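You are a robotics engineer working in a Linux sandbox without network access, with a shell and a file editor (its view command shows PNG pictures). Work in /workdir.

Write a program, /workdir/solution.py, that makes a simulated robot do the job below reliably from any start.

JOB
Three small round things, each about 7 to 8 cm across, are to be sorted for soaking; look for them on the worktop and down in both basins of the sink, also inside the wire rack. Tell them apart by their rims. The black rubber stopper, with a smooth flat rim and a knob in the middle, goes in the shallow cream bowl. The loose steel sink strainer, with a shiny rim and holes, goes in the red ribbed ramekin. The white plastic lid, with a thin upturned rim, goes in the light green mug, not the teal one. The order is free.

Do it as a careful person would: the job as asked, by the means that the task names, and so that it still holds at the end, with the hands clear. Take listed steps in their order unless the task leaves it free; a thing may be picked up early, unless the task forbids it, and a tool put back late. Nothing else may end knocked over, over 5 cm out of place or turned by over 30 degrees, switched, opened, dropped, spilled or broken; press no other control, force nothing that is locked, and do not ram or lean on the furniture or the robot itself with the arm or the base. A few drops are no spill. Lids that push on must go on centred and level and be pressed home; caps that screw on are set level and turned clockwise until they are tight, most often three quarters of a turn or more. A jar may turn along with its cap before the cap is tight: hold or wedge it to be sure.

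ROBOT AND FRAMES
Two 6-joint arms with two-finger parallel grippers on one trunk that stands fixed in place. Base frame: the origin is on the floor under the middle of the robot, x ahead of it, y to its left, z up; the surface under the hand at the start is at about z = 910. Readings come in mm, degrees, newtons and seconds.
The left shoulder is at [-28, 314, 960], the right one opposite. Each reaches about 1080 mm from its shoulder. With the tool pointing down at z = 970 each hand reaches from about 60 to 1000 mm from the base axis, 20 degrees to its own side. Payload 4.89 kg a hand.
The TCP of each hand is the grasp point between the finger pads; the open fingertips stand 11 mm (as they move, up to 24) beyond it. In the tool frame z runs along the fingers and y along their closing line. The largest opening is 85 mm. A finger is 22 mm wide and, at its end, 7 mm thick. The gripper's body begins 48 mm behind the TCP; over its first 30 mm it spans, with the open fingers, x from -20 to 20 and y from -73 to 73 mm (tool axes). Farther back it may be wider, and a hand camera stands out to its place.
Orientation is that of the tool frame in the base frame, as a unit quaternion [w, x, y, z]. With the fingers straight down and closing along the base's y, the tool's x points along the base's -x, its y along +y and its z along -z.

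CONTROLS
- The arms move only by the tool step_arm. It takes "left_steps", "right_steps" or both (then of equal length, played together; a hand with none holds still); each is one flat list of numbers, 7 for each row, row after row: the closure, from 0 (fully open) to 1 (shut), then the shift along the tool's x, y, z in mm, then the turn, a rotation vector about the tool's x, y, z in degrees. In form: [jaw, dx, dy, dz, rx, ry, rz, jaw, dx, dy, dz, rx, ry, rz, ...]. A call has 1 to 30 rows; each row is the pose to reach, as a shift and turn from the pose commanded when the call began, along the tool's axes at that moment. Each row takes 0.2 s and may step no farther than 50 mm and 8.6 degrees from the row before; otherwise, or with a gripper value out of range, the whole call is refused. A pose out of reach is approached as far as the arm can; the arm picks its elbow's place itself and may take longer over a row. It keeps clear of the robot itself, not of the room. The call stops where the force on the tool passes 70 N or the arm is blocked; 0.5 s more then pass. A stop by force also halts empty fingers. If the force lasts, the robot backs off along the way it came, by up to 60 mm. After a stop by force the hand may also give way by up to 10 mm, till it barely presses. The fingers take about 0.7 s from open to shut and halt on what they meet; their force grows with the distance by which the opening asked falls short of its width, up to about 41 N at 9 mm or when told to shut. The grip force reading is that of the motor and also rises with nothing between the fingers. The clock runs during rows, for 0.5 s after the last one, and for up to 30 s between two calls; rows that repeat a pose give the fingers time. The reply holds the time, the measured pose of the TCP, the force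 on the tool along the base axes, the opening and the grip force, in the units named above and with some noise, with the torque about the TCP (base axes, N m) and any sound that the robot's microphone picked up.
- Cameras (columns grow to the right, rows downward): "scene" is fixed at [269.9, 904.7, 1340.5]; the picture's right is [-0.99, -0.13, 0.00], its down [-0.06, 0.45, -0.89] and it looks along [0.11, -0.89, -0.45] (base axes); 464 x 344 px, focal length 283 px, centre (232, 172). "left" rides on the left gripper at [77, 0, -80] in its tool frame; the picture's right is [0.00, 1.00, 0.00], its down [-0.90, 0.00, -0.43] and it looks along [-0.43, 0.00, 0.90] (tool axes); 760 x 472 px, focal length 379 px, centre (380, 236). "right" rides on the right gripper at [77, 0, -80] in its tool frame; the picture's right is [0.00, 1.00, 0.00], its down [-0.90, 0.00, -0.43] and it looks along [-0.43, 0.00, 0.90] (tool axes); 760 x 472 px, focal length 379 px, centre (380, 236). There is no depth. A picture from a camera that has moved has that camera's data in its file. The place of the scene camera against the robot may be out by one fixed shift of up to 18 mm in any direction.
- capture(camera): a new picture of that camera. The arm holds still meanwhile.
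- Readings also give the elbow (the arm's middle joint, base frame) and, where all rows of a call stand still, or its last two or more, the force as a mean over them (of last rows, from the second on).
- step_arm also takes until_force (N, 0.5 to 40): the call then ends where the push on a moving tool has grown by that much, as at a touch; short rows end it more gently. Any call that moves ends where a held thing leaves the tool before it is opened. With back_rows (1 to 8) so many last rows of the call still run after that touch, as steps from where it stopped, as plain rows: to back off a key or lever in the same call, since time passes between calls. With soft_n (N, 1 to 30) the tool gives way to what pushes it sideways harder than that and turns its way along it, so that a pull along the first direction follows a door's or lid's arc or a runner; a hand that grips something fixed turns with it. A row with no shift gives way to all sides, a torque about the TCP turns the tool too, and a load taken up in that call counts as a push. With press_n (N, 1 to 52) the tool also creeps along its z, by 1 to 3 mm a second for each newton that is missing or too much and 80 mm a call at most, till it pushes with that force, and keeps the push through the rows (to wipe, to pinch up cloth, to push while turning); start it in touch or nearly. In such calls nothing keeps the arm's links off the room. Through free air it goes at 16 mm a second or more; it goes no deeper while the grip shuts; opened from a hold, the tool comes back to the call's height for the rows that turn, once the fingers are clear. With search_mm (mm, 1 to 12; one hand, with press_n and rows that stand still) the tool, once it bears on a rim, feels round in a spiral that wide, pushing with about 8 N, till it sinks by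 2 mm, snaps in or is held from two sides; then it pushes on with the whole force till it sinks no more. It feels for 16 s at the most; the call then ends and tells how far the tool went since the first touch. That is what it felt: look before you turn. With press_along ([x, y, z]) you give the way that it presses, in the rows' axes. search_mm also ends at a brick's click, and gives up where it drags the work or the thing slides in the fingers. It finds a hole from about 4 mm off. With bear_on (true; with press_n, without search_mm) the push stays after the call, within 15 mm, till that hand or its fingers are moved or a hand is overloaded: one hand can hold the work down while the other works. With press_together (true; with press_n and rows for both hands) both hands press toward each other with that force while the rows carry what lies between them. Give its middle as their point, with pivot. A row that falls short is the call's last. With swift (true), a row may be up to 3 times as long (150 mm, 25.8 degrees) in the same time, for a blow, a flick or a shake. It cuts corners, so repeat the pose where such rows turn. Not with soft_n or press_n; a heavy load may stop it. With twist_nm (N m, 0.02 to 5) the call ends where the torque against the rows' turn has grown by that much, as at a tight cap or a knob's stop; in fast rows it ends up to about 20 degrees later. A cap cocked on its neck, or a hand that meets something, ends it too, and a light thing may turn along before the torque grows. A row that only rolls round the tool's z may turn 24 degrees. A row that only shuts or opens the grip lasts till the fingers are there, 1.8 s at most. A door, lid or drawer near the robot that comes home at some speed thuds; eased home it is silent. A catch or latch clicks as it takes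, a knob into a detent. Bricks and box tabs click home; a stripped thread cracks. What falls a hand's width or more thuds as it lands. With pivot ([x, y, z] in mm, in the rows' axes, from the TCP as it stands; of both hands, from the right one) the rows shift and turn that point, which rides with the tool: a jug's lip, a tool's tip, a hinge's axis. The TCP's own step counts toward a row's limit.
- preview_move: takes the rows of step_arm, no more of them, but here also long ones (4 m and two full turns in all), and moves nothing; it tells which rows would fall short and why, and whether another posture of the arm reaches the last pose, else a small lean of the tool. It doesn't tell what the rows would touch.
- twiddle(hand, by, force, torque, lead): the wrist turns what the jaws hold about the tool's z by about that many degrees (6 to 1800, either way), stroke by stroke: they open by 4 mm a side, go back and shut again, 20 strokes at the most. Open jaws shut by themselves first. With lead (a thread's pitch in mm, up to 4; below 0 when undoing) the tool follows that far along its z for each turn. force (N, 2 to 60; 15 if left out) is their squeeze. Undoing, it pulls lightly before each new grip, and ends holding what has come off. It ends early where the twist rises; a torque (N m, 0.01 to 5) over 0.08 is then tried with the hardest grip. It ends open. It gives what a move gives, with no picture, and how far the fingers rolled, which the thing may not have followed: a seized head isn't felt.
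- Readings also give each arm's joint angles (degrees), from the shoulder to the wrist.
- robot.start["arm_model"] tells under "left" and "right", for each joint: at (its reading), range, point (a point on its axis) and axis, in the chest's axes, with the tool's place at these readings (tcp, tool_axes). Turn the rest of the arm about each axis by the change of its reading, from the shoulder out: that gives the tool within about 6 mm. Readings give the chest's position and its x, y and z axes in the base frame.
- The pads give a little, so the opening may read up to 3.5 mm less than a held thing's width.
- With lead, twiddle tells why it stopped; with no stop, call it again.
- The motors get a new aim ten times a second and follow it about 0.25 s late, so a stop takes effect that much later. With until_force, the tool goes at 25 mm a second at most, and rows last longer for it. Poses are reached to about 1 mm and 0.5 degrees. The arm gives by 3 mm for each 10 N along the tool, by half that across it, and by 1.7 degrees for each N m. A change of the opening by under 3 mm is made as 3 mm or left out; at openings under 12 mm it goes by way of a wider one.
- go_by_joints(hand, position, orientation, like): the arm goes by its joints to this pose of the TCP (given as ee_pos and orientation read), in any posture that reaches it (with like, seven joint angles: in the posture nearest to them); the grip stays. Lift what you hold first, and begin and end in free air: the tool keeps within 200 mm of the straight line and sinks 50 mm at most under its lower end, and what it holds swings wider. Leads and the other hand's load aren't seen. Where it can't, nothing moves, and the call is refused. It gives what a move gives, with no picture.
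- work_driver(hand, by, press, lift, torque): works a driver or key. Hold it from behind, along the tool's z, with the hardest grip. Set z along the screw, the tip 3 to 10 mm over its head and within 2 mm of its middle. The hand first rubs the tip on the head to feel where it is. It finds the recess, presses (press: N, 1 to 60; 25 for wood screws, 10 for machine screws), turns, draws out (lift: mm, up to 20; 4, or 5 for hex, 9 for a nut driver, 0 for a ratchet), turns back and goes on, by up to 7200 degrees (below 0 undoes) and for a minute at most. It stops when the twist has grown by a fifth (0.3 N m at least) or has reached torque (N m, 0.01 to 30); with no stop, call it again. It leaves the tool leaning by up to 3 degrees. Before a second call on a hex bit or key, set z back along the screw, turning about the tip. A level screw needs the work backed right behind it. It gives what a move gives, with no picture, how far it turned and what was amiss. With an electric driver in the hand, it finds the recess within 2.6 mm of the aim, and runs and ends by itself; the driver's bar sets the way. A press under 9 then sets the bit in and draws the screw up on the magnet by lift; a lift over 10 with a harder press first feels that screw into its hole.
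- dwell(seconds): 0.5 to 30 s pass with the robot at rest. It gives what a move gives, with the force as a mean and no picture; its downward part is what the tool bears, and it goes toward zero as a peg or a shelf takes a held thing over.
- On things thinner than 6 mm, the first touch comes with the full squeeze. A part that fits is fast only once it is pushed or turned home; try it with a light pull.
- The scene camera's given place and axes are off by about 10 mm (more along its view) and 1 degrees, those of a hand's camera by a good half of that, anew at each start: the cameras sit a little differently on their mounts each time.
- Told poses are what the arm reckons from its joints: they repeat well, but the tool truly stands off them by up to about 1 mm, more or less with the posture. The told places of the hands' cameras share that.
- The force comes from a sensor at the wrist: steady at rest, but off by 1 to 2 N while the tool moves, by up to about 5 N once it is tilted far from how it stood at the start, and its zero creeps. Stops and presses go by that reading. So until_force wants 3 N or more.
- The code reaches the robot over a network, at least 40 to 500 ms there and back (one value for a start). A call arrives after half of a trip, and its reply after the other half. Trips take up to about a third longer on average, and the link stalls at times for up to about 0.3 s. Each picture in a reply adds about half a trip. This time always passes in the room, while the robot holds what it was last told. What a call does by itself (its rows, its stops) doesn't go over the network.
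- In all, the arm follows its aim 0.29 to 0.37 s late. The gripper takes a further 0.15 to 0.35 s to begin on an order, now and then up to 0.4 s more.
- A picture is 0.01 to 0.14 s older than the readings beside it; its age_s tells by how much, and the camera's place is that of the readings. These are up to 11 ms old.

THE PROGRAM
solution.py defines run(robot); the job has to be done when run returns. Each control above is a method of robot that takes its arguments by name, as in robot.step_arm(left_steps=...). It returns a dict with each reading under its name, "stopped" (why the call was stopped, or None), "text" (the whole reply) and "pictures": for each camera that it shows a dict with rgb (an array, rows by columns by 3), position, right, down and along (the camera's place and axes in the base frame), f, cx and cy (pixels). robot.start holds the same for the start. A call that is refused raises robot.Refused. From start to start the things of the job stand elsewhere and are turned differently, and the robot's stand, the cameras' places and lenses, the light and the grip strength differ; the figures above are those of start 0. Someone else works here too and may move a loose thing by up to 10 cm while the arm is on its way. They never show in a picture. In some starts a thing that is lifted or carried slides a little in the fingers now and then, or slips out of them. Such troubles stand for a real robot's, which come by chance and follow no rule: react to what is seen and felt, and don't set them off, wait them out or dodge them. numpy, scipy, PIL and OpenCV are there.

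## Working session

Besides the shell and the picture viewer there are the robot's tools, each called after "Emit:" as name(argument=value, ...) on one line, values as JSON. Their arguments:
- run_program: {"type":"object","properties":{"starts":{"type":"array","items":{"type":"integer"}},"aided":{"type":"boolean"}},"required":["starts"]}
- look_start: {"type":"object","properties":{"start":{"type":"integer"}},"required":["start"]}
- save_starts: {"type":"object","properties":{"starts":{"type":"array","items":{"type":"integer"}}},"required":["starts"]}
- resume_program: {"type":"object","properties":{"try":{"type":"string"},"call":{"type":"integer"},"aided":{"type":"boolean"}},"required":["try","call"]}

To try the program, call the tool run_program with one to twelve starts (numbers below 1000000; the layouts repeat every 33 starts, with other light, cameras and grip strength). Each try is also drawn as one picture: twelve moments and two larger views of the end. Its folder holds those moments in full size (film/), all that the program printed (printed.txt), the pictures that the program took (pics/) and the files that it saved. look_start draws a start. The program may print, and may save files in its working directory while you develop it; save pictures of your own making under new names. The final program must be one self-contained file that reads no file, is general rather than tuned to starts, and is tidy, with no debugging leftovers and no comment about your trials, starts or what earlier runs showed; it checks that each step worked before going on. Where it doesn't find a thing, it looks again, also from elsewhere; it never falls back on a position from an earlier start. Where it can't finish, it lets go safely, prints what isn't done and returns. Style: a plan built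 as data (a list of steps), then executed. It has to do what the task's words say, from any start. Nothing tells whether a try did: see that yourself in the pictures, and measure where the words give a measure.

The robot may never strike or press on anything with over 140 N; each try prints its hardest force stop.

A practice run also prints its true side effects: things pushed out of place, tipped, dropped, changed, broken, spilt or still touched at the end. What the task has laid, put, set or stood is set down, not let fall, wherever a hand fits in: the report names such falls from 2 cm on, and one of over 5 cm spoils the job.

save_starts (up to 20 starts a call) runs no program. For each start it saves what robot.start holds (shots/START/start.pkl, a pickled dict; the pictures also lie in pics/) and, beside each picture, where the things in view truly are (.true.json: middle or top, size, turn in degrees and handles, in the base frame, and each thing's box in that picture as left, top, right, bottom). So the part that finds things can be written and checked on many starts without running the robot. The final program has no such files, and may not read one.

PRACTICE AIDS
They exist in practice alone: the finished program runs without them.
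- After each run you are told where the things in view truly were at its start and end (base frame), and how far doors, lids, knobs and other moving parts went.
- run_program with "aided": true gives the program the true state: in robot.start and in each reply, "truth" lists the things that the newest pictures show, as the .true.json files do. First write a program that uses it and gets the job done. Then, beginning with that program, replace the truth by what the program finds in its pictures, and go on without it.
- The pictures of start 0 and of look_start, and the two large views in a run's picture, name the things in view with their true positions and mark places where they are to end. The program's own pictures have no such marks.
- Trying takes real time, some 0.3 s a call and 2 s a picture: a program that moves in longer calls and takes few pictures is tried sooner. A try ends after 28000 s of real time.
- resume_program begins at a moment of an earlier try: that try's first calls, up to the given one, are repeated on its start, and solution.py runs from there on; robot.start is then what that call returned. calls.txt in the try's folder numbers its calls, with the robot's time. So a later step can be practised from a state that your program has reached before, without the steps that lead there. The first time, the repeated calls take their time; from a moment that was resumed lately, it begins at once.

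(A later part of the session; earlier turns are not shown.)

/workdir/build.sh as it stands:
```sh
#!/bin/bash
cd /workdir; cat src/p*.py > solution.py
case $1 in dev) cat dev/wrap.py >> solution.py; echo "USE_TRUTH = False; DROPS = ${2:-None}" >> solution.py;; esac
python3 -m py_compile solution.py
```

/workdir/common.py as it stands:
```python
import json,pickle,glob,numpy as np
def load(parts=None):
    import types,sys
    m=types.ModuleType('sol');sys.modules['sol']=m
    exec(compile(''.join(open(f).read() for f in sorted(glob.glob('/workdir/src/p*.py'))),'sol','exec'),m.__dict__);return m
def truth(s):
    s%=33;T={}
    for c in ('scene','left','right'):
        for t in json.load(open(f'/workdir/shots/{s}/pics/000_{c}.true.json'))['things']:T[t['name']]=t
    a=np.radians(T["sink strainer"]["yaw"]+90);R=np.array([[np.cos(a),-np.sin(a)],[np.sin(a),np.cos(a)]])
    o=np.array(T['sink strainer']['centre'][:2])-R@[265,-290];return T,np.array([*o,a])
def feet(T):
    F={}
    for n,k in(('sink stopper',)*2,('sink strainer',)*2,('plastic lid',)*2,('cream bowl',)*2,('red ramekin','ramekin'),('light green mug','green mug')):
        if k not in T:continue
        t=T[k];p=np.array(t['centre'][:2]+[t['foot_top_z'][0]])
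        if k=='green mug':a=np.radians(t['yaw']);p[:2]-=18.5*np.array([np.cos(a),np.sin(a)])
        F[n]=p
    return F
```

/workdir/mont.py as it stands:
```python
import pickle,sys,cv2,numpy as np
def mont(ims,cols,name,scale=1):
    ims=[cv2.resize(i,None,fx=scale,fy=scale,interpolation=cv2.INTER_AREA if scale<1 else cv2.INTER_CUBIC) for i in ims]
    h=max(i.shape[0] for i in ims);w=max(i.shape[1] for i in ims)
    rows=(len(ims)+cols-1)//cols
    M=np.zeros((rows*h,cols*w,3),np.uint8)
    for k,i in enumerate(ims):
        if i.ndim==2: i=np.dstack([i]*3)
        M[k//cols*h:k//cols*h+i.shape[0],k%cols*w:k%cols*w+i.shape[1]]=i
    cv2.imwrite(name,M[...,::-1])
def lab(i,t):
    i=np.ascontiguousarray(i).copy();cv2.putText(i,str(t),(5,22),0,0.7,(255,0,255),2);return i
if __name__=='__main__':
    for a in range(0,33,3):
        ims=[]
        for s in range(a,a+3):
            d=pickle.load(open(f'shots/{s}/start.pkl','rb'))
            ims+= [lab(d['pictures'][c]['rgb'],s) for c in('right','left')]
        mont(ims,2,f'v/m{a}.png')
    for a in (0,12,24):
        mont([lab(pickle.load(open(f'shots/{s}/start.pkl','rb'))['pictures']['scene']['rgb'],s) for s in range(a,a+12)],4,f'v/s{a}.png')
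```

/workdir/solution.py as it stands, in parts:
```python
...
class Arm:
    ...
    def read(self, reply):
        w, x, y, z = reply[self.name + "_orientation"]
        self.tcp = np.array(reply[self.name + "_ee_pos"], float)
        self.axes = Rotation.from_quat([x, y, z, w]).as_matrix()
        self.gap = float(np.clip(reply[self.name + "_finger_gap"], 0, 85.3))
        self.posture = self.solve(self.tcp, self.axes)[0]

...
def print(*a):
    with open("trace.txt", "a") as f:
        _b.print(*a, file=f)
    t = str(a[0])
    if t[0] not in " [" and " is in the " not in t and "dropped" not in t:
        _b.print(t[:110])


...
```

Emit:
run_program(starts=[4113,4110,4019,4130,4134,4138,4142,4151], aided=true)

```text
start 4113: the program ran to its end; ended at 647 s after 173 calls; force stops 0; side effects: none; picture: runs/029_start4113/film.png
truly, at the start (base frame, mm): sink stopper middle [900.0, 483.0, 650.0], turned 173.0 degrees; cream bowl middle [669.0, -273.0, 932.0], turned -86.0 degrees; sink strainer middle [787.0, -27.0, 671.0], turned -90.0 degrees; ramekin middle [604.0, -716.0, 933.0], turned -134.0 degrees; plastic lid middle [510.0, -347.0, 915.0], turned 122.0 degrees; green mug middle [699.0, -519.0, 955.0], turned -15.0 degrees
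truly, at the end (base frame, mm): sink stopper middle [668.0, -274.0, 929.0], turned -120.0 degrees; cream bowl middle [669.0, -273.0, 932.0], turned -86.0 degrees; sink strainer middle [602.0, -719.0, 950.0], turned 178.0 degrees; ramekin middle [604.0, -716.0, 933.0], turned -134.0 degrees; green mug middle [699.0, -519.0, 955.0], turned -15.0 degrees
truly, parts that move: dishwasher program dial turns from 0 (shut) to 240 (open) degrees: 0 at the start, 0 to 0 on the way, 0 at the end; tap lever turns from 0 (shut) to 30 (open) degrees: -0 at the start, -0 to -0 on the way, -0 at the end; temperature collar turns from 0 (shut) to 90 (open) degrees: -0 at the start, -0 to -0 on the way, -0 at the end; tap spout turns from 0 (shut) to 60 (open) degrees: 0 at the start, 0 to 0 on the way, 0 at the end; soap pump slides from 0 (shut) to 13 (open) mm: -0 at the start, -0 to -0 on the way, -0 at the end; grinding plate turns from 0 (shut) to 360 (open) degrees: 0 at the start, 0 to 0 on the way, 0 at the end
the sink strainer is not where it was
the fingers missed the sink strainer
the fingers missed the sink strainer
[(True, 1.5, 0), (True, 1.8, 0), (True, 2.1, 8)]

start 4110: the program ran to its end; ended at 481 s after 160 calls; force stops 0; side effects: none; picture: runs/029_start4110/film.png
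truly, at the start (base frame, mm): sink stopper middle [759.0, 399.0, 650.0], turned 0.0 degrees; cream bowl middle [600.0, -138.0, 932.0], turned -90.0 degrees; sink strainer middle [687.0, 23.0, 671.0], turned -90.0 degrees; ramekin middle [445.0, -338.0, 933.0], turned -103.0 degrees; plastic lid middle [463.0, -117.0, 915.0], turned -80.0 degrees; green mug middle [588.0, -325.0, 955.0], turned 116.0 degrees
truly, at the end (base frame, mm): sink stopper middle [600.0, -137.0, 929.0], turned -44.0 degrees; cream bowl middle [600.0, -138.0, 932.0], turned -90.0 degrees; sink strainer middle [445.0, -334.0, 951.0], turned -86.0 degrees; ramekin middle [445.0, -335.0, 933.0], turned -104.0 degrees; plastic lid middle [597.0, -341.0, 922.0], turned 31.0 degrees; green mug middle [588.0, -325.0, 955.0], turned 116.0 degrees
truly, parts that move: tap lever turns from 0 (shut) to 30 (open) degrees: -0 at the start, -0 to -0 on the way, -0 at the end; tap spout turns from 0 (shut) to 60 (open) degrees: 0 at the start, 0 to 0 on the way, 0 at the end; soap pump slides from 0 (shut) to 13 (open) mm: -0 at the start, -0 to -0 on the way, -0 at the end; disposer button slides from 0 (shut) to 5 (open) mm: -0 at the start, -0 to -0 on the way, -0 at the end; grinding plate turns from 0 (shut) to 360 (open) degrees: 0 at the start, 0 to 0 on the way, 0 at the end
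[(True, 1.6, 0), (True, 1.7, 0), (True, 2.1, 2)]

start 4019: the program ran to its end; ended at 387 s after 109 calls; force stops 0; side effects: none; picture: runs/029_start4019/film.png
truly, at the start (base frame, mm): sink stopper middle [640.0, 380.0, 650.0], turned 53.0 degrees; cream bowl middle [676.0, -235.0, 932.0], turned -27.0 degrees; sink strainer middle [687.0, 23.0, 671.0], turned -90.0 degrees; ramekin middle [337.0, -511.0, 933.0], turned 103.0 degrees; plastic lid middle [504.0, -447.0, 915.0], turned -134.0 degrees; green mug middle [666.0, -519.0, 955.0], turned -91.0 degrees; serving spoon middle [511.0, -5.0, 742.0], turned -128.0 degrees
truly, at the end (base frame, mm): sink stopper middle [676.0, -236.0, 929.0], turned 16.0 degrees; cream bowl middle [676.0, -235.0, 932.0], turned -27.0 degrees; sink strainer middle [339.0, -514.0, 951.0], turned -164.0 degrees; ramekin middle [337.0, -511.0, 933.0], turned 103.0 degrees; green mug middle [666.0, -519.0, 955.0], turned -91.0 degrees
truly, parts that move: tap lever turns from 0 (shut) to 30 (open) degrees: -0 at the start, -0 to -0 on the way, -0 at the end; temperature collar turns from 0 (shut) to 90 (open) degrees: -0 at the start, -0 to -0 on the way, -0 at the end; tap spout turns from 0 (shut) to 60 (open) degrees: 0 at the start, 0 to 0 on the way, 0 at the end; grinding plate turns from 0 (shut) to 360 (open) degrees: 0 at the start, 0 to 0 on the way, 0 at the end; disposer button slides from 0 (shut) to 5 (open) mm: -0 at the start, -0 to -0 on the way, -0 at the end
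[(True, 1.6, 0), (True, 1.7, 0), (True, 1.9, 7)]

start 4130: the program ran to its end; ended at 1465 s after 424 calls; force stops 0; side effects: stopper was dropped, not set down; picture: runs/029_start4130/film.png
truly, at the start (base frame, mm): sink stopper middle [801.0, 409.0, 650.0], turned 60.0 degrees; cream bowl middle [739.0, -351.0, 932.0], turned -57.0 degrees; sink strainer middle [787.0, -77.0, 671.0], turned -90.0 degrees; ramekin middle [581.0, -691.0, 933.0], turned -63.0 degrees; plastic lid middle [490.0, -401.0, 915.0], turned -72.0 degrees; green mug middle [718.0, -714.0, 955.0], turned 104.0 degrees
truly, at the end (base frame, mm): cream bowl middle [739.0, -351.0, 932.0], turned -57.0 degrees; sink strainer middle [581.0, -691.0, 951.0], turned -137.0 degrees; ramekin middle [581.0, -691.0, 933.0], turned -63.0 degrees; green mug middle [718.0, -714.0, 955.0], turned 104.0 degrees
truly, parts that move: dishwasher program dial turns from 0 (shut) to 240 (open) degrees: 0 at the start, 0 to 0 on the way, 0 at the end; tap lever turns from 0 (shut) to 30 (open) degrees: -0 at the start, -0 to -0 on the way, -0 at the end; temperature collar turns from 0 (shut) to 90 (open) degrees: -0 at the start, -0 to -0 on the way, -0 at the end; tap spout turns from 0 (shut) to 60 (open) degrees: 0 at the start, 0 to 0 on the way, 0 at the end; grinding plate turns from 0 (shut) to 360 (open) degrees: 0 at the start, 0 to 0 on the way, 0 at the end; disposer button slides from 0 (shut) to 5 (open) mm: -0 at the start, -0 to -0 on the way, -0 at the end; soap pump slides from 0 (shut) to 13 (open) mm: -0 at the start, -0 to -0 on the way, -0 at the end
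the left camera cannot get a view of that place
the sink stopper is nowhere to be seen
the upturned sink stopper cannot be reached where it seems to be
the upturned sink stopper cannot be reached where it seems to be
the upturned sink stopper cannot be reached where it seems to be
the upturned sink stopper cannot be reached where it seems to be
the upturned sink stopper cannot be reached where it seems to be
the upturned sink stopper cannot be reached where it seems to be
the upturned sink stopper cannot be reached where it seems to be
the upturned sink stopper cannot be reached where it seems to be
the upturned sink stopper cannot be reached where it seems to be
the upturned sink stopper cannot be reached where it seems to be
the upturned sink stopper cannot be reached where it seems to be
the upturned sink stopper cannot be reached where it seems to be
the upturned sink stopper cannot be reached where it seems to be
the upturned sink stopper cannot be reached where it seems to be
the upturned sink stopper cannot be reached where it seems to be
the upturned sink stopper cannot be reached where it seems to be
the upturned sink stopper would not go in
the left camera cannot get a view of that place
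sort: the sink stopper is nowhere to be seen
the sink stopper is NOT in the cream bowl
[(True, 1.5, 0), (False, 0.5, 150), (False, 0.6, 150), (True, 1.9, 0)]

start 4134: the program ran to its end; ended at 397 s after 120 calls; force stops 0; side effects: none; picture: runs/029_start4134/film.png
truly, at the start (base frame, mm): sink stopper middle [755.0, 848.0, 650.0], turned 104.0 degrees; cream bowl middle [819.0, -64.0, 932.0], turned -87.0 degrees; sink strainer middle [738.0, 273.0, 671.0], turned -90.0 degrees; ramekin middle [442.0, -199.0, 933.0], turned -162.0 degrees; plastic lid middle [382.0, 322.0, 915.0], turned 127.0 degrees; green mug middle [606.0, -64.0, 955.0], turned 171.0 degrees
truly, at the end (base frame, mm): sink stopper middle [819.0, -62.0, 929.0], turned 24.0 degrees; cream bowl middle [819.0, -64.0, 932.0], turned -87.0 degrees; sink strainer middle [443.0, -200.0, 951.0], turned -141.0 degrees; ramekin middle [442.0, -199.0, 933.0], turned -162.0 degrees; green mug middle [606.0, -64.0, 955.0], turned 171.0 degrees
truly, parts that move: tap lever turns from 0 (shut) to 30 (open) degrees: -0 at the start, -0 to -0 on the way, -0 at the end; temperature collar turns from 0 (shut) to 90 (open) degrees: -0 at the start, -0 to -0 on the way, -0 at the end; tap spout turns from 0 (shut) to 60 (open) degrees: 0 at the start, 0 to 0 on the way, 0 at the end; soap pump slides from 0 (shut) to 13 (open) mm: -0 at the start, -0 to -0 on the way, -0 at the end; grinding plate turns from 0 (shut) to 360 (open) degrees: 0 at the start, 0 to 0 on the way, 0 at the end; disposer button slides from 0 (shut) to 5 (open) mm: -0 at the start, -0 to -0 on the way, -0 at the end
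[(True, 1.8, 0), (True, 1.7, 0), (True, 1.9, 1)]

start 4138: the program ran to its end; ended at 502 s after 124 calls; force stops 0; side effects: none; picture: runs/029_start4138/film.png
truly, at the start (base frame, mm): sink stopper middle [313.0, 952.0, 650.0], turned -147.0 degrees; cream bowl middle [747.0, 158.0, 932.0], turned -128.0 degrees; sink strainer middle [647.0, 608.0, 671.0], turned -45.0 degrees; ramekin middle [1001.0, -24.0, 933.0], turned 1.0 degrees; plastic lid middle [862.0, 49.0, 915.0], turned -142.0 degrees; green mug middle [1045.0, 210.0, 955.0], turned -53.0 degrees; tap spout middle [525.0, 932.0, 1233.0], turned to 0.0 degrees (shut 0.0, open 60.0)
truly, at the end (base frame, mm): sink stopper middle [745.0, 160.0, 929.0], turned 120.0 degrees; cream bowl middle [747.0, 158.0, 932.0], turned -128.0 degrees; sink strainer middle [1001.0, -24.0, 951.0], turned -103.0 degrees; ramekin middle [1001.0, -24.0, 933.0], turned 1.0 degrees; green mug middle [1045.0, 210.0, 955.0], turned -53.0 degrees
truly, parts that move: tap spout turns from 0 (shut) to 60 (open) degrees: 0 at the start, 0 to 0 on the way, 0 at the end; tap lever turns from 0 (shut) to 30 (open) degrees: -0 at the start, -0 to -0 on the way, -0 at the end; temperature collar turns from 0 (shut) to 90 (open) degrees: -0 at the start, -0 to -0 on the way, -0 at the end; grinding plate turns from 0 (shut) to 360 (open) degrees: 0 at the start, 0 to 0 on the way, 0 at the end; left sink cupboard door turns from 0 (shut) to 108 (open) degrees: 0 at the start, 0 to 0 on the way, 0 at the end; right sink cupboard door turns from 0 (shut) to 108 (open) degrees: 0 at the start, 0 to 0 on the way, 0 at the end; disposer button slides from 0 (shut) to 5 (open) mm: -0 at the start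, -0 to -0 on the way, -0 at the end
[(True, 2.0, 180), (True, 1.6, 0), (True, 1.8, 1)]

start 4142: the program ran to its end; ended at 507 s after 137 calls; force stops 0; side effects: none; picture: runs/029_start4142/film.png
truly, at the start (base frame, mm): sink stopper middle [828.0, 832.0, 650.0], turned 75.0 degrees; cream bowl middle [700.0, 28.0, 932.0], turned -90.0 degrees; sink strainer middle [788.0, 223.0, 671.0], turned -90.0 degrees; ramekin middle [559.0, -181.0, 933.0], turned -75.0 degrees; plastic lid middle [481.0, 251.0, 915.0], turned -14.0 degrees; green mug middle [923.0, -149.0, 955.0], turned 11.0 degrees
truly, at the end (base frame, mm): sink stopper middle [700.0, 30.0, 929.0], turned 0.0 degrees; cream bowl middle [700.0, 28.0, 932.0], turned -90.0 degrees; sink strainer middle [489.0, -219.0, 951.0], turned -35.0 degrees; ramekin middle [488.0, -216.0, 933.0], turned -79.0 degrees; green mug middle [923.0, -149.0, 955.0], turned 11.0 degrees
truly, parts that move: disposer button slides from 0 (shut) to 5 (open) mm: -0 at the start, -0 to -0 on the way, -0 at the end; tap lever turns from 0 (shut) to 30 (open) degrees: -0 at the start, -0 to -0 on the way, -0 at the end; temperature collar turns from 0 (shut) to 90 (open) degrees: -0 at the start, -0 to -0 on the way, -0 at the end; tap spout turns from 0 (shut) to 60 (open) degrees: 0 at the start, 0 to 0 on the way, 0 at the end; soap pump slides from 0 (shut) to 13 (open) mm: -0 at the start, -0 to -0 on the way, -0 at the end; grinding plate turns from 0 (shut) to 360 (open) degrees: 0 at the start, 0 to 0 on the way, 0 at the end; left sink cupboard door turns from 0 (shut) to 108 (open) degrees: 0 at the start, 0 to 0 on the way, 0 at the end; right sink cupboard door turns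 from 0 (shut) to 108 (open) degrees: 0 at the start, 0 to 0 on the way, 0 at the end
the red ramekin is not where it was
[(True, 1.7, 180), (True, 1.8, 0), (True, 2.1, 5)]

start 4151: the program ran to its end; ended at 392 s after 120 calls; force stops 0; side effects: none; picture: runs/029_start4151/film.png
truly, at the start (base frame, mm): sink stopper middle [640.0, 380.0, 650.0], turned 53.0 degrees; cream bowl middle [676.0, -235.0, 932.0], turned -28.0 degrees; sink strainer middle [688.0, 23.0, 671.0], turned -90.0 degrees; ramekin middle [337.0, -511.0, 933.0], turned 102.0 degrees; plastic lid middle [504.0, -447.0, 915.0], turned -134.0 degrees; green mug middle [666.0, -519.0, 955.0], turned -91.0 degrees; side plate middle [700.0, -800.0, 920.0], turned -90.0 degrees
truly, at the end (base frame, mm): sink stopper middle [677.0, -235.0, 929.0], turned 49.0 degrees; cream bowl middle [676.0, -235.0, 932.0], turned -28.0 degrees; sink strainer middle [338.0, -512.0, 951.0], turned -75.0 degrees; ramekin middle [337.0, -511.0, 933.0], turned 102.0 degrees; green mug middle [666.0, -519.0, 955.0], turned -92.0 degrees
truly, parts that move: tap lever turns from 0 (shut) to 30 (open) degrees: -0 at the start, -0 to -0 on the way, -0 at the end; temperature collar turns from 0 (shut) to 90 (open) degrees: -0 at the start, -0 to -0 on the way, -0 at the end; tap spout turns from 0 (shut) to 60 (open) degrees: 0 at the start, 0 to 0 on the way, 0 at the end; grinding plate turns from 0 (shut) to 360 (open) degrees: 0 at the start, 0 to 0 on the way, 0 at the end
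the fingers missed the plastic lid
[(True, 1.4, 0), (True, 1.9, 0), (True, 2.2, 2)]
```

```bash
cd /workdir && grep -n "DROP\|upturned sink stopper [0-9]" runs/029_start4130/trace.txt | cut -c1-220 | head -20; cat pv.py
```

```text
44:  DROP plastic lid [ -32. -615.  978.]
70:      pic 20 upturned sink stopper 0.37 [794.3 404.8 638. ] err [-6.7 -4.2  0. ] at [281. 194. 638.] tilt 0
74:  DROP sink stopper [103.  61. 924.]
100:      pic 65 upturned sink stopper 0.68 [642.8 266.7 638. ] err [ 0.8  2.7 19. ] at [122.  49. 619.] tilt 150
106:      inside upturned sink stopper 0.58 truth False
108:      inside upturned sink stopper 0.61 truth False
110:      inside upturned sink stopper 0.58 truth False
112:      pic 71 upturned sink stopper 0.49 [643.3 265.  638. ] err [ 1.3  1.  19. ] at [122.  49. 619.] tilt 150
117:      pic 72 upturned sink stopper 0.50 [642.9 264.9 638. ] err [ 0.9  0.9 19. ] at [122.  49. 619.] tilt 150
121:      pic 73 upturned sink stopper 0.46 [643.2 265.1 638. ] err [ 1.2  1.1 19. ] at [122.  49. 619.] tilt 150
125:      pic 74 upturned sink stopper 0.50 [643.  264.4 638. ] err [ 1.   0.4 19. ] at [122.  49. 619.] tilt 150
129:      pic 75 upturned sink stopper 0.49 [643.2 264.8 638. ] err [ 1.2  0.8 19. ] at [122.  49. 619.] tilt 150
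133:      pic 76 upturned sink stopper 0.49 [643.1 265.  638. ] err [ 1.1  1.  19. ] at [122.  49. 619.] tilt 150
137:      pic 77 upturned sink stopper 0.48 [643.2 265.1 638. ] err [ 1.2  1.1 19. ] at [122.  49. 619.] tilt 150
141:      pic 78 upturned sink stopper 0.45 [643.1 265.1 638. ] err [ 1.1  1.1 19. ] at [122.  49. 619.] tilt 150
145:      pic 79 upturned sink stopper 0.48 [643.1 265.1 638. ] err [ 1.1  1.1 19. ] at [122.  49. 619.] tilt 150
149:      pic 80 upturned sink stopper 0.48 [643.5 264.8 638. ] err [ 1.5  0.8 19. ] at [122.  49. 619.] tilt 150
153:      pic 81 upturned sink stopper 0.49 [643.2 264.8 638. ] err [ 1.2  0.8 19. ] at [122.  49. 619.] tilt 150
157:      pic 82 upturned sink stopper 0.47 [642.8 264.9 638. ] err [ 0.8  0.9 19. ] at [122.  49. 619.] tilt 150
161:      pic 83 upturned sink stopper 0.48 [643. 265. 638.] err [ 1.  1. 19.] at [122.  49. 619.] tilt 150
import sys,glob,cv2,numpy as np
from PIL import Image
from mont import *
P=sorted(glob.glob(f'runs/{sys.argv[1]}/pics/*.png'))[3:]
P=[P[i] for i in eval('np.r_['+sys.argv[2]+']') if i<len(P)];n=len(P);cols=5 if n>16 else 4 if n>6 else 3 if n>4 else 2
mont([lab(np.array(Image.open(p).convert('RGB')),p.split('/')[-1][:-4]) for p in P],cols,'v/a.png',min(1,1750/760/cols))
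```

```bash
cd /workdir && ./build.sh && cp -r src dev/src_v030 && (python3 -m pyflakes solution.py 2>&1 | head); awk 'length>112{print FILENAME": "FNR": "length}' solution.py; grep -n -i "truth\|pickle\|open(\|debug\|todo\|start [0-9]\|trial" solution.py; wc -l solution.py; python3 - <<'EOF'
import ast,re
s=open('solution.py').read();t=ast.parse(s)
names=set()
for n in ast.walk(t):
    if isinstance(n,(ast.FunctionDef,ast.ClassDef)):names.add(n.name)
    if isinstance(n,ast.Name) and isinstance(n.ctx,ast.Store):names.add(n.id)
    if isinstance(n,ast.Attribute) and isinstance(n.ctx,ast.Store):names.add(n.attr)
print([n for n in names if len(re.findall(r'\b'+n+r'\b',s))<2])
EOF
cat endv.py
```

```text
python3.13: No module named pyflakes
1629 solution.py
[]
import sys,glob,cv2,numpy as np
from PIL import Image
from mont import *
ims=[]
for d in sorted(glob.glob(f'runs/{sys.argv[1]}_start*'),key=lambda d:int(d.split('start')[1])):
    P=sorted(glob.glob(d+'/pics/*.png'))
    for p in P[-3:]:
        ims.append(lab(np.ascontiguousarray(np.array(Image.open(p).convert('RGB'))[20:300,230:530]),d.split('start')[1]))
mont(ims,6,'v/a.png',0.95)
```

Emit:
run_program(starts=[5000,5001,5002,5003,5004,5005,5006,5007,5008,5009,5010,5011])

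```text
start 5000: the program ran to its end; ended at 416 s after 113 calls; force stops 0; side effects: none; picture: runs/030_start5000/film.png
truly, at the start (base frame, mm): sink stopper middle [828.0, 832.0, 650.0], turned 75.0 degrees; cream bowl middle [700.0, 28.0, 932.0], turned -90.0 degrees; sink strainer middle [788.0, 223.0, 671.0], turned -90.0 degrees; ramekin middle [559.0, -181.0, 933.0], turned -75.0 degrees; plastic lid middle [481.0, 251.0, 915.0], turned -14.0 degrees; green mug middle [923.0, -149.0, 955.0], turned 11.0 degrees
truly, at the end (base frame, mm): sink stopper middle [698.0, 28.0, 929.0], turned 15.0 degrees; cream bowl middle [700.0, 28.0, 932.0], turned -90.0 degrees; sink strainer middle [556.0, -182.0, 951.0], turned -134.0 degrees; ramekin middle [559.0, -181.0, 933.0], turned -75.0 degrees; green mug middle [923.0, -149.0, 955.0], turned 11.0 degrees
truly, parts that move: disposer button slides from 0 (shut) to 5 (open) mm: -0 at the start, -0 to -0 on the way, -0 at the end; tap lever turns from 0 (shut) to 30 (open) degrees: -0 at the start, -0 to -0 on the way, -0 at the end; tap spout turns from 0 (shut) to 60 (open) degrees: 0 at the start, 0 to 0 on the way, 0 at the end; soap pump slides from 0 (shut) to 13 (open) mm: -0 at the start, -0 to -0 on the way, -0 at the end
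the plastic lid is in the light green mug
the sink stopper is in the cream bowl
the sink strainer is in the red ramekin

start 5001: the program ran to its end; ended at 380 s after 116 calls; force stops 0; side effects: none; picture: runs/030_start5001/film.png
truly, at the start (base frame, mm): sink stopper middle [759.0, 399.0, 650.0], turned 0.0 degrees; cream bowl middle [600.0, -138.0, 932.0], turned -90.0 degrees; sink strainer middle [687.0, 23.0, 671.0], turned -90.0 degrees; ramekin middle [445.0, -338.0, 933.0], turned -103.0 degrees; plastic lid middle [463.0, -117.0, 915.0], turned -80.0 degrees; green mug middle [588.0, -325.0, 955.0], turned 116.0 degrees
truly, at the end (base frame, mm): sink stopper middle [602.0, -138.0, 929.0], turned -45.0 degrees; cream bowl middle [600.0, -138.0, 932.0], turned -90.0 degrees; sink strainer middle [445.0, -337.0, 951.0], turned -156.0 degrees; ramekin middle [445.0, -338.0, 933.0], turned -103.0 degrees; plastic lid middle [597.0, -340.0, 922.0], turned -114.0 degrees; green mug middle [588.0, -325.0, 955.0], turned 116.0 degrees
truly, parts that move: tap lever turns from 0 (shut) to 30 (open) degrees: -0 at the start, -0 to -0 on the way, -0 at the end; temperature collar turns from 0 (shut) to 90 (open) degrees: -0 at the start, -0 to -0 on the way, -0 at the end; tap spout turns from 0 (shut) to 60 (open) degrees: 0 at the start, 0 to 0 on the way, 0 at the end; disposer button slides from 0 (shut) to 5 (open) mm: -0 at the start, -0 to -0 on the way, -0 at the end; grinding plate turns from 0 (shut) to 360 (open) degrees: 0 at the start, 0 to 0 on the way, 0 at the end
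the sink stopper slipped out of the fingers
the sink strainer slipped out of the fingers
the plastic lid is in the light green mug
the sink stopper is in the cream bowl
the sink strainer is in the red ramekin

start 5002: the program ran to its end; ended at 422 s after 123 calls; force stops 0; side effects: none; picture: runs/030_start5002/film.png
truly, at the start (base frame, mm): sink stopper middle [815.0, 206.0, 650.0], turned 127.0 degrees; cream bowl middle [813.0, -425.0, 932.0], turned 148.0 degrees; sink strainer middle [787.0, -177.0, 671.0], turned -90.0 degrees; ramekin middle [583.0, -842.0, 933.0], turned -103.0 degrees; plastic lid middle [544.0, -582.0, 915.0], turned 144.0 degrees; green mug middle [766.0, -808.0, 955.0], turned 167.0 degrees
truly, at the end (base frame, mm): sink stopper middle [814.0, -424.0, 929.0], turned 90.0 degrees; cream bowl middle [813.0, -425.0, 932.0], turned 148.0 degrees; sink strainer middle [584.0, -842.0, 951.0], turned -126.0 degrees; ramekin middle [583.0, -842.0, 933.0], turned -103.0 degrees; green mug middle [766.0, -808.0, 955.0], turned 167.0 degrees
truly, parts that move: tap spout turns from 0 (shut) to 60 (open) degrees: 0 at the start, 0 to 0 on the way, 0 at the end; tap lever turns from 0 (shut) to 30 (open) degrees: -0 at the start, -0 to -0 on the way, -0 at the end; soap pump slides from 0 (shut) to 13 (open) mm: -0 at the start, -0 to -0 on the way, -0 at the end; grinding plate turns from 0 (shut) to 360 (open) degrees: 0 at the start, 0 to 0 on the way, 0 at the end; disposer button slides from 0 (shut) to 5 (open) mm: -0 at the start, -0 to -0 on the way, -0 at the end
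the sink strainer slipped out of the fingers
the plastic lid is in the light green mug
the sink stopper is in the cream bowl
the sink strainer is in the red ramekin

start 5003: the program ran to its end; ended at 342 s after 105 calls; force stops 0; side effects: none; picture: runs/030_start5003/film.png
truly, at the start (base frame, mm): sink stopper middle [831.0, 894.0, 650.0], turned -11.0 degrees; cream bowl middle [877.0, 14.0, 932.0], turned -10.0 degrees; sink strainer middle [788.0, 323.0, 671.0], turned -90.0 degrees; ramekin middle [460.0, -126.0, 933.0], turned -1.0 degrees; plastic lid middle [561.0, 181.0, 915.0], turned -154.0 degrees; green mug middle [605.0, -318.0, 955.0], turned -50.0 degrees
truly, at the end (base frame, mm): sink stopper middle [874.0, 15.0, 929.0], turned -130.0 degrees; cream bowl middle [877.0, 14.0, 932.0], turned -10.0 degrees; sink strainer middle [459.0, -127.0, 951.0], turned -135.0 degrees; ramekin middle [460.0, -126.0, 933.0], turned -1.0 degrees; plastic lid middle [592.0, -303.0, 922.0], turned 160.0 degrees; green mug middle [605.0, -318.0, 955.0], turned -50.0 degrees
truly, parts that move: dishwasher program dial turns from 0 (shut) to 240 (open) degrees: 0 at the start, 0 to 0 on the way, 0 at the end; tap lever turns from 0 (shut) to 30 (open) degrees: -0 at the start, -0 to -0 on the way, -0 at the end; temperature collar turns from 0 (shut) to 90 (open) degrees: -0 at the start, -0 to -0 on the way, -0 at the end; tap spout turns from 0 (shut) to 60 (open) degrees: 0 at the start, 0 to 0 on the way, 0 at the end; grinding plate turns from 0 (shut) to 360 (open) degrees: 0 at the start, 0 to 0 on the way, 0 at the end; left sink cupboard door turns from 0 (shut) to 108 (open) degrees: 0 at the start, 0 to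 0 on the way, 0 at the end; disposer button slides from 0 (shut) to 5 (open) mm: -0 at the start, -0 to -0 on the way, -0 at the end; right sink cupboard door turns from 0 (shut) to 108 (open) degrees: 0 at the start, 0 to 0 on the way, 0 at the end
the fingers missed the sink stopper
the plastic lid is in the light green mug
the sink stopper is in the cream bowl
the sink strainer is in the red ramekin

start 5004: the program ran to its end; ended at 368 s after 103 calls; force stops 0; side effects: none; picture: runs/030_start5004/film.png
truly, at the start (base frame, mm): sink stopper middle [900.0, 483.0, 650.0], turned 173.0 degrees; cream bowl middle [669.0, -273.0, 932.0], turned -86.0 degrees; sink strainer middle [787.0, -27.0, 671.0], turned -90.0 degrees; ramekin middle [604.0, -716.0, 933.0], turned -134.0 degrees; plastic lid middle [510.0, -347.0, 915.0], turned 122.0 degrees; green mug middle [699.0, -519.0, 955.0], turned -15.0 degrees
truly, at the end (base frame, mm): sink stopper middle [668.0, -272.0, 929.0], turned 103.0 degrees; cream bowl middle [669.0, -273.0, 932.0], turned -86.0 degrees; sink strainer middle [605.0, -717.0, 951.0], turned -105.0 degrees; ramekin middle [604.0, -716.0, 933.0], turned -134.0 degrees; green mug middle [699.0, -519.0, 955.0], turned -15.0 degrees
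truly, parts that move: disposer button slides from 0 (shut) to 5 (open) mm: -0 at the start, -0 to -0 on the way, -0 at the end; tap lever turns from 0 (shut) to 30 (open) degrees: -0 at the start, -0 to -0 on the way, -0 at the end; temperature collar turns from 0 (shut) to 90 (open) degrees: -0 at the start, -0 to -0 on the way, -0 at the end; tap spout turns from 0 (shut) to 60 (open) degrees: 0 at the start, 0 to 0 on the way, 0 at the end; soap pump slides from 0 (shut) to 13 (open) mm: -0 at the start, -0 to -0 on the way, -0 at the end; grinding plate turns from 0 (shut) to 360 (open) degrees: 0 at the start, 0 to 0 on the way, 0 at the end
the plastic lid is in the light green mug
the sink stopper is in the cream bowl
the sink strainer is in the red ramekin

start 5005: the program ran to its end; ended at 434 s after 120 calls; force stops 0; side effects: none; picture: runs/030_start5005/film.png
truly, at the start (base frame, mm): sink stopper middle [749.0, 313.0, 650.0], turned -40.0 degrees; cream bowl middle [806.0, -389.0, 932.0], turned 80.0 degrees; sink strainer middle [787.0, -77.0, 671.0], turned -90.0 degrees; ramekin middle [491.0, -530.0, 933.0], turned -41.0 degrees; plastic lid middle [436.0, -18.0, 915.0], turned 19.0 degrees; green mug middle [745.0, -601.0, 955.0], turned -121.0 degrees
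truly, at the end (base frame, mm): sink stopper middle [805.0, -388.0, 929.0], turned -104.0 degrees; cream bowl middle [806.0, -389.0, 932.0], turned 80.0 degrees; sink strainer middle [492.0, -533.0, 951.0], turned -108.0 degrees; ramekin middle [492.0, -530.0, 933.0], turned -41.0 degrees; green mug middle [745.0, -601.0, 955.0], turned -121.0 degrees
truly, parts that move: tap lever turns from 0 (shut) to 30 (open) degrees: -0 at the start, -0 to -0 on the way, -0 at the end; temperature collar turns from 0 (shut) to 90 (open) degrees: -0 at the start, -0 to -0 on the way, -0 at the end; tap spout turns from 0 (shut) to 60 (open) degrees: 0 at the start, 0 to 0 on the way, 0 at the end; soap pump slides from 0 (shut) to 13 (open) mm: -0 at the start, -0 to -0 on the way, -0 at the end; grinding plate turns from 0 (shut) to 360 (open) degrees: 0 at the start, 0 to 0 on the way, 0 at the end; disposer button slides from 0 (shut) to 5 (open) mm: -0 at the start, -0 to -0 on the way, -0 at the end
the sink strainer slipped out of the fingers
the plastic lid is in the light green mug
the sink stopper is in the cream bowl
the sink strainer is in the red ramekin

start 5006: the program ran to its end; ended at 289 s after 88 calls; force stops 0; side effects: none; picture: runs/030_start5006/film.png
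truly, at the start (base frame, mm): sink stopper middle [501.0, 358.0, 650.0], turned 51.0 degrees; cream bowl middle [550.0, -227.0, 932.0], turned -90.0 degrees; sink strainer middle [637.0, -27.0, 671.0], turned -90.0 degrees; ramekin middle [328.0, -473.0, 933.0], turned 101.0 degrees; plastic lid middle [340.0, -74.0, 915.0], turned -58.0 degrees; green mug middle [509.0, -434.0, 955.0], turned 111.0 degrees
truly, at the end (base frame, mm): sink stopper middle [550.0, -227.0, 929.0], turned 21.0 degrees; cream bowl middle [550.0, -227.0, 932.0], turned -90.0 degrees; sink strainer middle [328.0, -474.0, 951.0], turned -152.0 degrees; ramekin middle [327.0, -475.0, 933.0], turned 101.0 degrees; plastic lid middle [516.0, -452.0, 922.0], turned -117.0 degrees; green mug middle [509.0, -434.0, 955.0], turned 111.0 degrees
truly, parts that move: disposer button slides from 0 (shut) to 5 (open) mm: -0 at the start, -0 to -0 on the way, -0 at the end; tap lever turns from 0 (shut) to 30 (open) degrees: -0 at the start, -0 to -0 on the way, -0 at the end; temperature collar turns from 0 (shut) to 90 (open) degrees: -0 at the start, -0 to -0 on the way, -0 at the end; tap spout turns from 0 (shut) to 60 (open) degrees: 0 at the start, 0 to 0 on the way, 0 at the end; soap pump slides from 0 (shut) to 13 (open) mm: -0 at the start, -0 to -0 on the way, -0 at the end; grinding plate turns from 0 (shut) to 360 (open) degrees: 0 at the start, 0 to 0 on the way, 0 at the end
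the plastic lid is in the light green mug
the sink stopper is in the cream bowl
the sink strainer is in the red ramekin

start 5007: the program ran to its end; ended at 441 s after 129 calls; force stops 0; side effects: none; picture: runs/030_start5007/film.png
truly, at the start (base frame, mm): sink stopper middle [716.0, 624.0, 650.0], turned -163.0 degrees; cream bowl middle [748.0, -165.0, 932.0], turned -107.0 degrees; sink strainer middle [737.0, 73.0, 671.0], turned -90.0 degrees; ramekin middle [465.0, -616.0, 933.0], turned 142.0 degrees; plastic lid middle [418.0, -79.0, 915.0], turned 174.0 degrees; green mug middle [609.0, -413.0, 955.0], turned 128.0 degrees
truly, at the end (base frame, mm): sink stopper middle [752.0, -171.0, 929.0], turned 94.0 degrees; cream bowl middle [747.0, -162.0, 932.0], turned -108.0 degrees; sink strainer middle [465.0, -617.0, 951.0], turned -169.0 degrees; ramekin middle [465.0, -616.0, 933.0], turned 142.0 degrees; plastic lid middle [619.0, -427.0, 922.0], turned 120.0 degrees; green mug middle [609.0, -413.0, 955.0], turned 128.0 degrees
truly, parts that move: dishwasher program dial turns from 0 (shut) to 240 (open) degrees: 0 at the start, 0 to 0 on the way, 0 at the end; temperature collar turns from 0 (shut) to 90 (open) degrees: -0 at the start, -0 to -0 on the way, -0 at the end; tap spout turns from 0 (shut) to 60 (open) degrees: 0 at the start, 0 to 0 on the way, 0 at the end; grinding plate turns from 0 (shut) to 360 (open) degrees: 0 at the start, 0 to 0 on the way, 0 at the end; left sink cupboard door turns from 0 (shut) to 108 (open) degrees: 0 at the start, 0 to 0 on the way, 0 at the end; disposer button slides from 0 (shut) to 5 (open) mm: -0 at the start, -0 to -0 on the way, -0 at the end; right sink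 cupboard door turns from 0 (shut) to 108 (open) degrees: 0 at the start, 0 to 0 on the way, 0 at the end
the plastic lid slipped out of the fingers
the fingers missed the sink stopper
the sink stopper slipped out of the fingers
the plastic lid is in the light green mug
the sink stopper is in the cream bowl
the sink strainer is in the red ramekin

start 5008: the program ran to its end; ended at 417 s after 118 calls; force stops 0; side effects: none; picture: runs/030_start5008/film.png
truly, at the start (base frame, mm): sink stopper middle [503.0, 345.0, 650.0], turned -146.0 degrees; cream bowl middle [618.0, -318.0, 932.0], turned 42.0 degrees; sink strainer middle [637.0, -27.0, 671.0], turned -90.0 degrees; ramekin middle [324.0, -524.0, 933.0], turned -93.0 degrees; plastic lid middle [334.0, -137.0, 915.0], turned 86.0 degrees; green mug middle [613.0, -536.0, 955.0], turned -80.0 degrees
truly, at the end (base frame, mm): sink stopper middle [621.0, -319.0, 929.0], turned -149.0 degrees; cream bowl middle [618.0, -318.0, 932.0], turned 41.0 degrees; sink strainer middle [326.0, -526.0, 951.0], turned -180.0 degrees; ramekin middle [325.0, -524.0, 933.0], turned -93.0 degrees; plastic lid middle [611.0, -517.0, 922.0], turned 41.0 degrees; green mug middle [613.0, -536.0, 955.0], turned -80.0 degrees
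truly, parts that move: disposer button slides from 0 (shut) to 5 (open) mm: -0 at the start, -0 to -0 on the way, -0 at the end; tap lever turns from 0 (shut) to 30 (open) degrees: -0 at the start, -0 to -0 on the way, -0 at the end; temperature collar turns from 0 (shut) to 90 (open) degrees: -0 at the start, -0 to -0 on the way, -0 at the end; tap spout turns from 0 (shut) to 60 (open) degrees: 0 at the start, 0 to 0 on the way, 0 at the end; grinding plate turns from 0 (shut) to 360 (open) degrees: 0 at the start, 0 to 0 on the way, 0 at the end
the fingers missed the sink stopper
the plastic lid is in the light green mug
the sink stopper is in the cream bowl
the sink strainer is in the red ramekin

start 5009: the program ran to its end; ended at 368 s after 116 calls; force stops 0; side effects: none; picture: runs/030_start5009/film.png
truly, at the start (base frame, mm): sink stopper middle [640.0, 380.0, 650.0], turned 53.0 degrees; cream bowl middle [676.0, -235.0, 932.0], turned -27.0 degrees; sink strainer middle [687.0, 23.0, 671.0], turned -90.0 degrees; ramekin middle [337.0, -511.0, 933.0], turned 103.0 degrees; plastic lid middle [504.0, -447.0, 915.0], turned -134.0 degrees; green mug middle [666.0, -519.0, 955.0], turned -91.0 degrees
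truly, at the end (base frame, mm): sink stopper middle [675.0, -234.0, 929.0], turned 83.0 degrees; cream bowl middle [676.0, -235.0, 932.0], turned -27.0 degrees; sink strainer middle [338.0, -511.0, 951.0], turned -90.0 degrees; ramekin middle [337.0, -511.0, 933.0], turned 102.0 degrees; green mug middle [666.0, -519.0, 955.0], turned -91.0 degrees
truly, parts that move: tap lever turns from 0 (shut) to 30 (open) degrees: -0 at the start, -0 to -0 on the way, -0 at the end; temperature collar turns from 0 (shut) to 90 (open) degrees: -0 at the start, -0 to -0 on the way, -0 at the end; tap spout turns from 0 (shut) to 60 (open) degrees: 0 at the start, 0 to 0 on the way, 0 at the end; grinding plate turns from 0 (shut) to 360 (open) degrees: 0 at the start, 0 to 0 on the way, 0 at the end; disposer button slides from 0 (shut) to 5 (open) mm: -0 at the start, -0 to -0 on the way, -0 at the end
the fingers missed the plastic lid
the plastic lid is not where it was
the plastic lid is in the light green mug
the sink stopper is in the cream bowl
the sink strainer is in the red ramekin

start 5010: the program ran to its end; ended at 370 s after 102 calls; force stops 0; side effects: none; picture: runs/030_start5010/film.png
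truly, at the start (base frame, mm): sink stopper middle [584.0, 269.0, 650.0], turned -114.0 degrees; cream bowl middle [393.0, -586.0, 932.0], turned 99.0 degrees; sink strainer middle [687.0, -177.0, 671.0], turned -90.0 degrees; ramekin middle [428.0, -858.0, 933.0], turned -150.0 degrees; plastic lid middle [437.0, -386.0, 915.0], turned 55.0 degrees; green mug middle [672.0, -759.0, 955.0], turned 10.0 degrees
truly, at the end (base frame, mm): sink stopper middle [393.0, -586.0, 929.0], turned 155.0 degrees; cream bowl middle [393.0, -586.0, 932.0], turned 99.0 degrees; sink strainer middle [428.0, -861.0, 951.0], turned -141.0 degrees; ramekin middle [428.0, -858.0, 933.0], turned -150.0 degrees; green mug middle [672.0, -759.0, 955.0], turned 9.0 degrees
truly, parts that move: tap lever turns from 0 (shut) to 30 (open) degrees: -0 at the start, -0 to -0 on the way, -0 at the end; temperature collar turns from 0 (shut) to 90 (open) degrees: -0 at the start, -0 to -0 on the way, -0 at the end; tap spout turns from 0 (shut) to 60 (open) degrees: 0 at the start, 0 to 0 on the way, 0 at the end; grinding plate turns from 0 (shut) to 360 (open) degrees: 0 at the start, 0 to 0 on the way, 0 at the end
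the plastic lid is in the light green mug
the sink stopper is in the cream bowl
the sink strainer is in the red ramekin

start 5011: the program ran to its end; ended at 746 s after 240 calls; force stops 0; side effects: none; picture: runs/030_start5011/film.png
truly, at the start (base frame, mm): sink stopper middle [947.0, 423.0, 650.0], turned -65.0 degrees; cream bowl middle [750.0, -378.0, 932.0], turned -90.0 degrees; sink strainer middle [838.0, 23.0, 671.0], turned -90.0 degrees; ramekin middle [521.0, -297.0, 933.0], turned 71.0 degrees; plastic lid middle [754.0, -241.0, 915.0], turned -95.0 degrees; green mug middle [778.0, -557.0, 955.0], turned -76.0 degrees
truly, at the end (base frame, mm): sink stopper middle [750.0, -379.0, 929.0], turned -121.0 degrees; cream bowl middle [750.0, -378.0, 932.0], turned -90.0 degrees; sink strainer middle [522.0, -300.0, 951.0], turned -105.0 degrees; ramekin middle [521.0, -297.0, 933.0], turned 71.0 degrees; plastic lid middle [754.0, -241.0, 915.0], turned -95.0 degrees; green mug middle [778.0, -557.0, 955.0], turned -76.0 degrees
truly, parts that move: tap lever turns from 0 (shut) to 30 (open) degrees: -0 at the start, -0 to -0 on the way, -0 at the end; temperature collar turns from 0 (shut) to 90 (open) degrees: -0 at the start, -0 to -0 on the way, -0 at the end; tap spout turns from 0 (shut) to 60 (open) degrees: 0 at the start, 0 to 0 on the way, 0 at the end; soap pump slides from 0 (shut) to 13 (open) mm: -0 at the start, -0 to -0 on the way, -0 at the end; disposer button slides from 0 (shut) to 5 (open) mm: -0 at the start, -0 to -0 on the way, -0 at the end; grinding plate turns from 0 (shut) to 360 (open) degrees: 0 at the start, 0 to 0 on the way, 0 at the end
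the right camera cannot get a view of that place
sort: the plastic lid is nowhere to be seen
the fingers missed the sink stopper
the plastic lid is NOT in the light green mug
the sink stopper is in the cream bowl
the sink strainer is in the red ramekin
```

```bash
cd /workdir && ls runs/030_start5011/pics | grep png | wc -l; python3 pv.py 030_start5011 0:12; ls runs/030_start5011; cat lg.py
```

```text
84
calls.txt
film
film.png
pics
printed.txt
solution.py
from common import *
import cv2
from mont import *
def loadlog(run,S):
    D=pickle.load(open(sorted(glob.glob(f'/workdir/runs/{run}/log.pkl')or glob.glob(f'/workdir/runs/{run}*/log.pkl'))[0],'rb'))
    A={h:S.Arm(h,D['start']) for h in('left','right')};room=S.Room(list(A.values()));room.set_sink(D['sink']);room.margin=30
    if D['rack'] is not None:room.rack_load=D['rack'].astype(np.float32)
    IT={i.name:i for i in S.SIGNS};V=[]
    for i,e in enumerate(D['log']):
        a=A[e['hand']];a.mount=D['mount'][e['hand']];a.tcp,a.axes,a.gap=e['tcp'],e['axes'],e['gap']
        a.hold=e['hold'] and S.Hold(IT[e['hold'][0]],*e['hold'][1:])
        v=S.View(dict(e['pic'],rgb=cv2.imdecode(e['pic']['rgb'],1)),a);v.e=e;v.index=i;v.T={t['name']:t for t in e['truth'] or []};v.F=feet(v.T);V.append(v)
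    for h in A:A[h].white=S.worktop_colour([v for v in V if v.arm.name==h and 'calibrate' in v.e['stack']],room)
    return V,room,A,D
if __name__=='__main__':
    import sys
    S=load();V,room,A,D=loadlog(sys.argv[1],S)
    idx=eval('np.r_['+sys.argv[2]+']') if len(sys.argv)>2 else range(len(V))
    idx=[i for i in idx if i<len(V)]
    n=len(idx);cols=6 if n>20 else 4 if n>6 else 3 if n>4 else 2
    mont([lab(V[i].rgb,f"{i} {[s for s in V[i].e['stack'] if s not in('look_at','g','take_views','<genexpr>','spot','look_again')][0]}") for i in idx],cols,'v/a.png',min(1,1750/760/cols))
```

View /workdir/v/a.png

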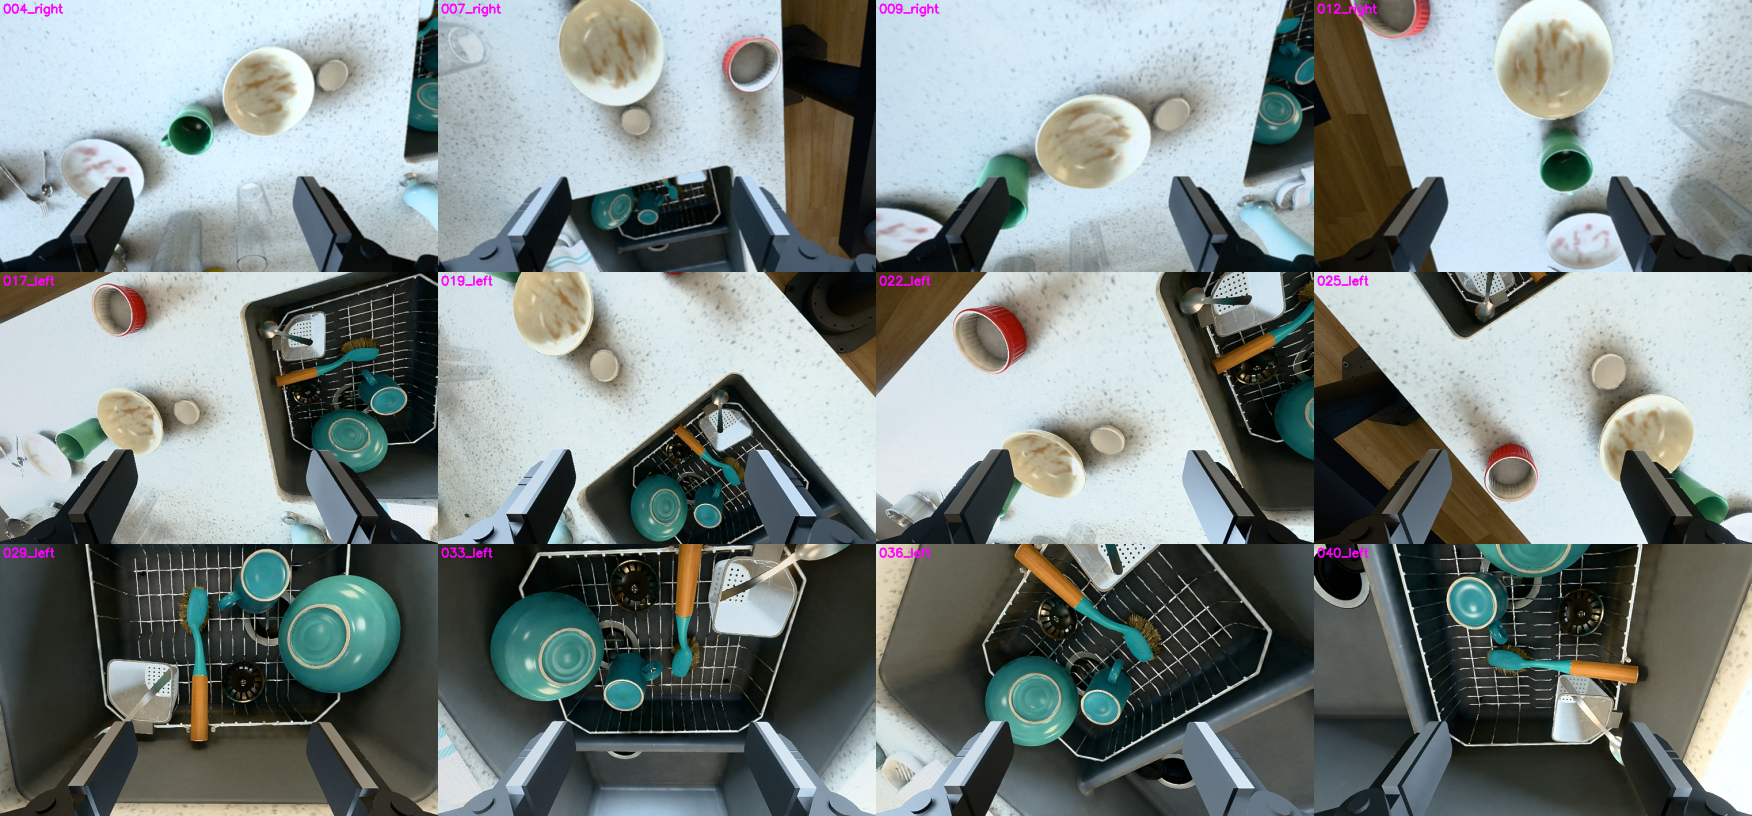

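```bash
cd /workdir && ./build.sh dev && echo ok
```

```text
ok
```

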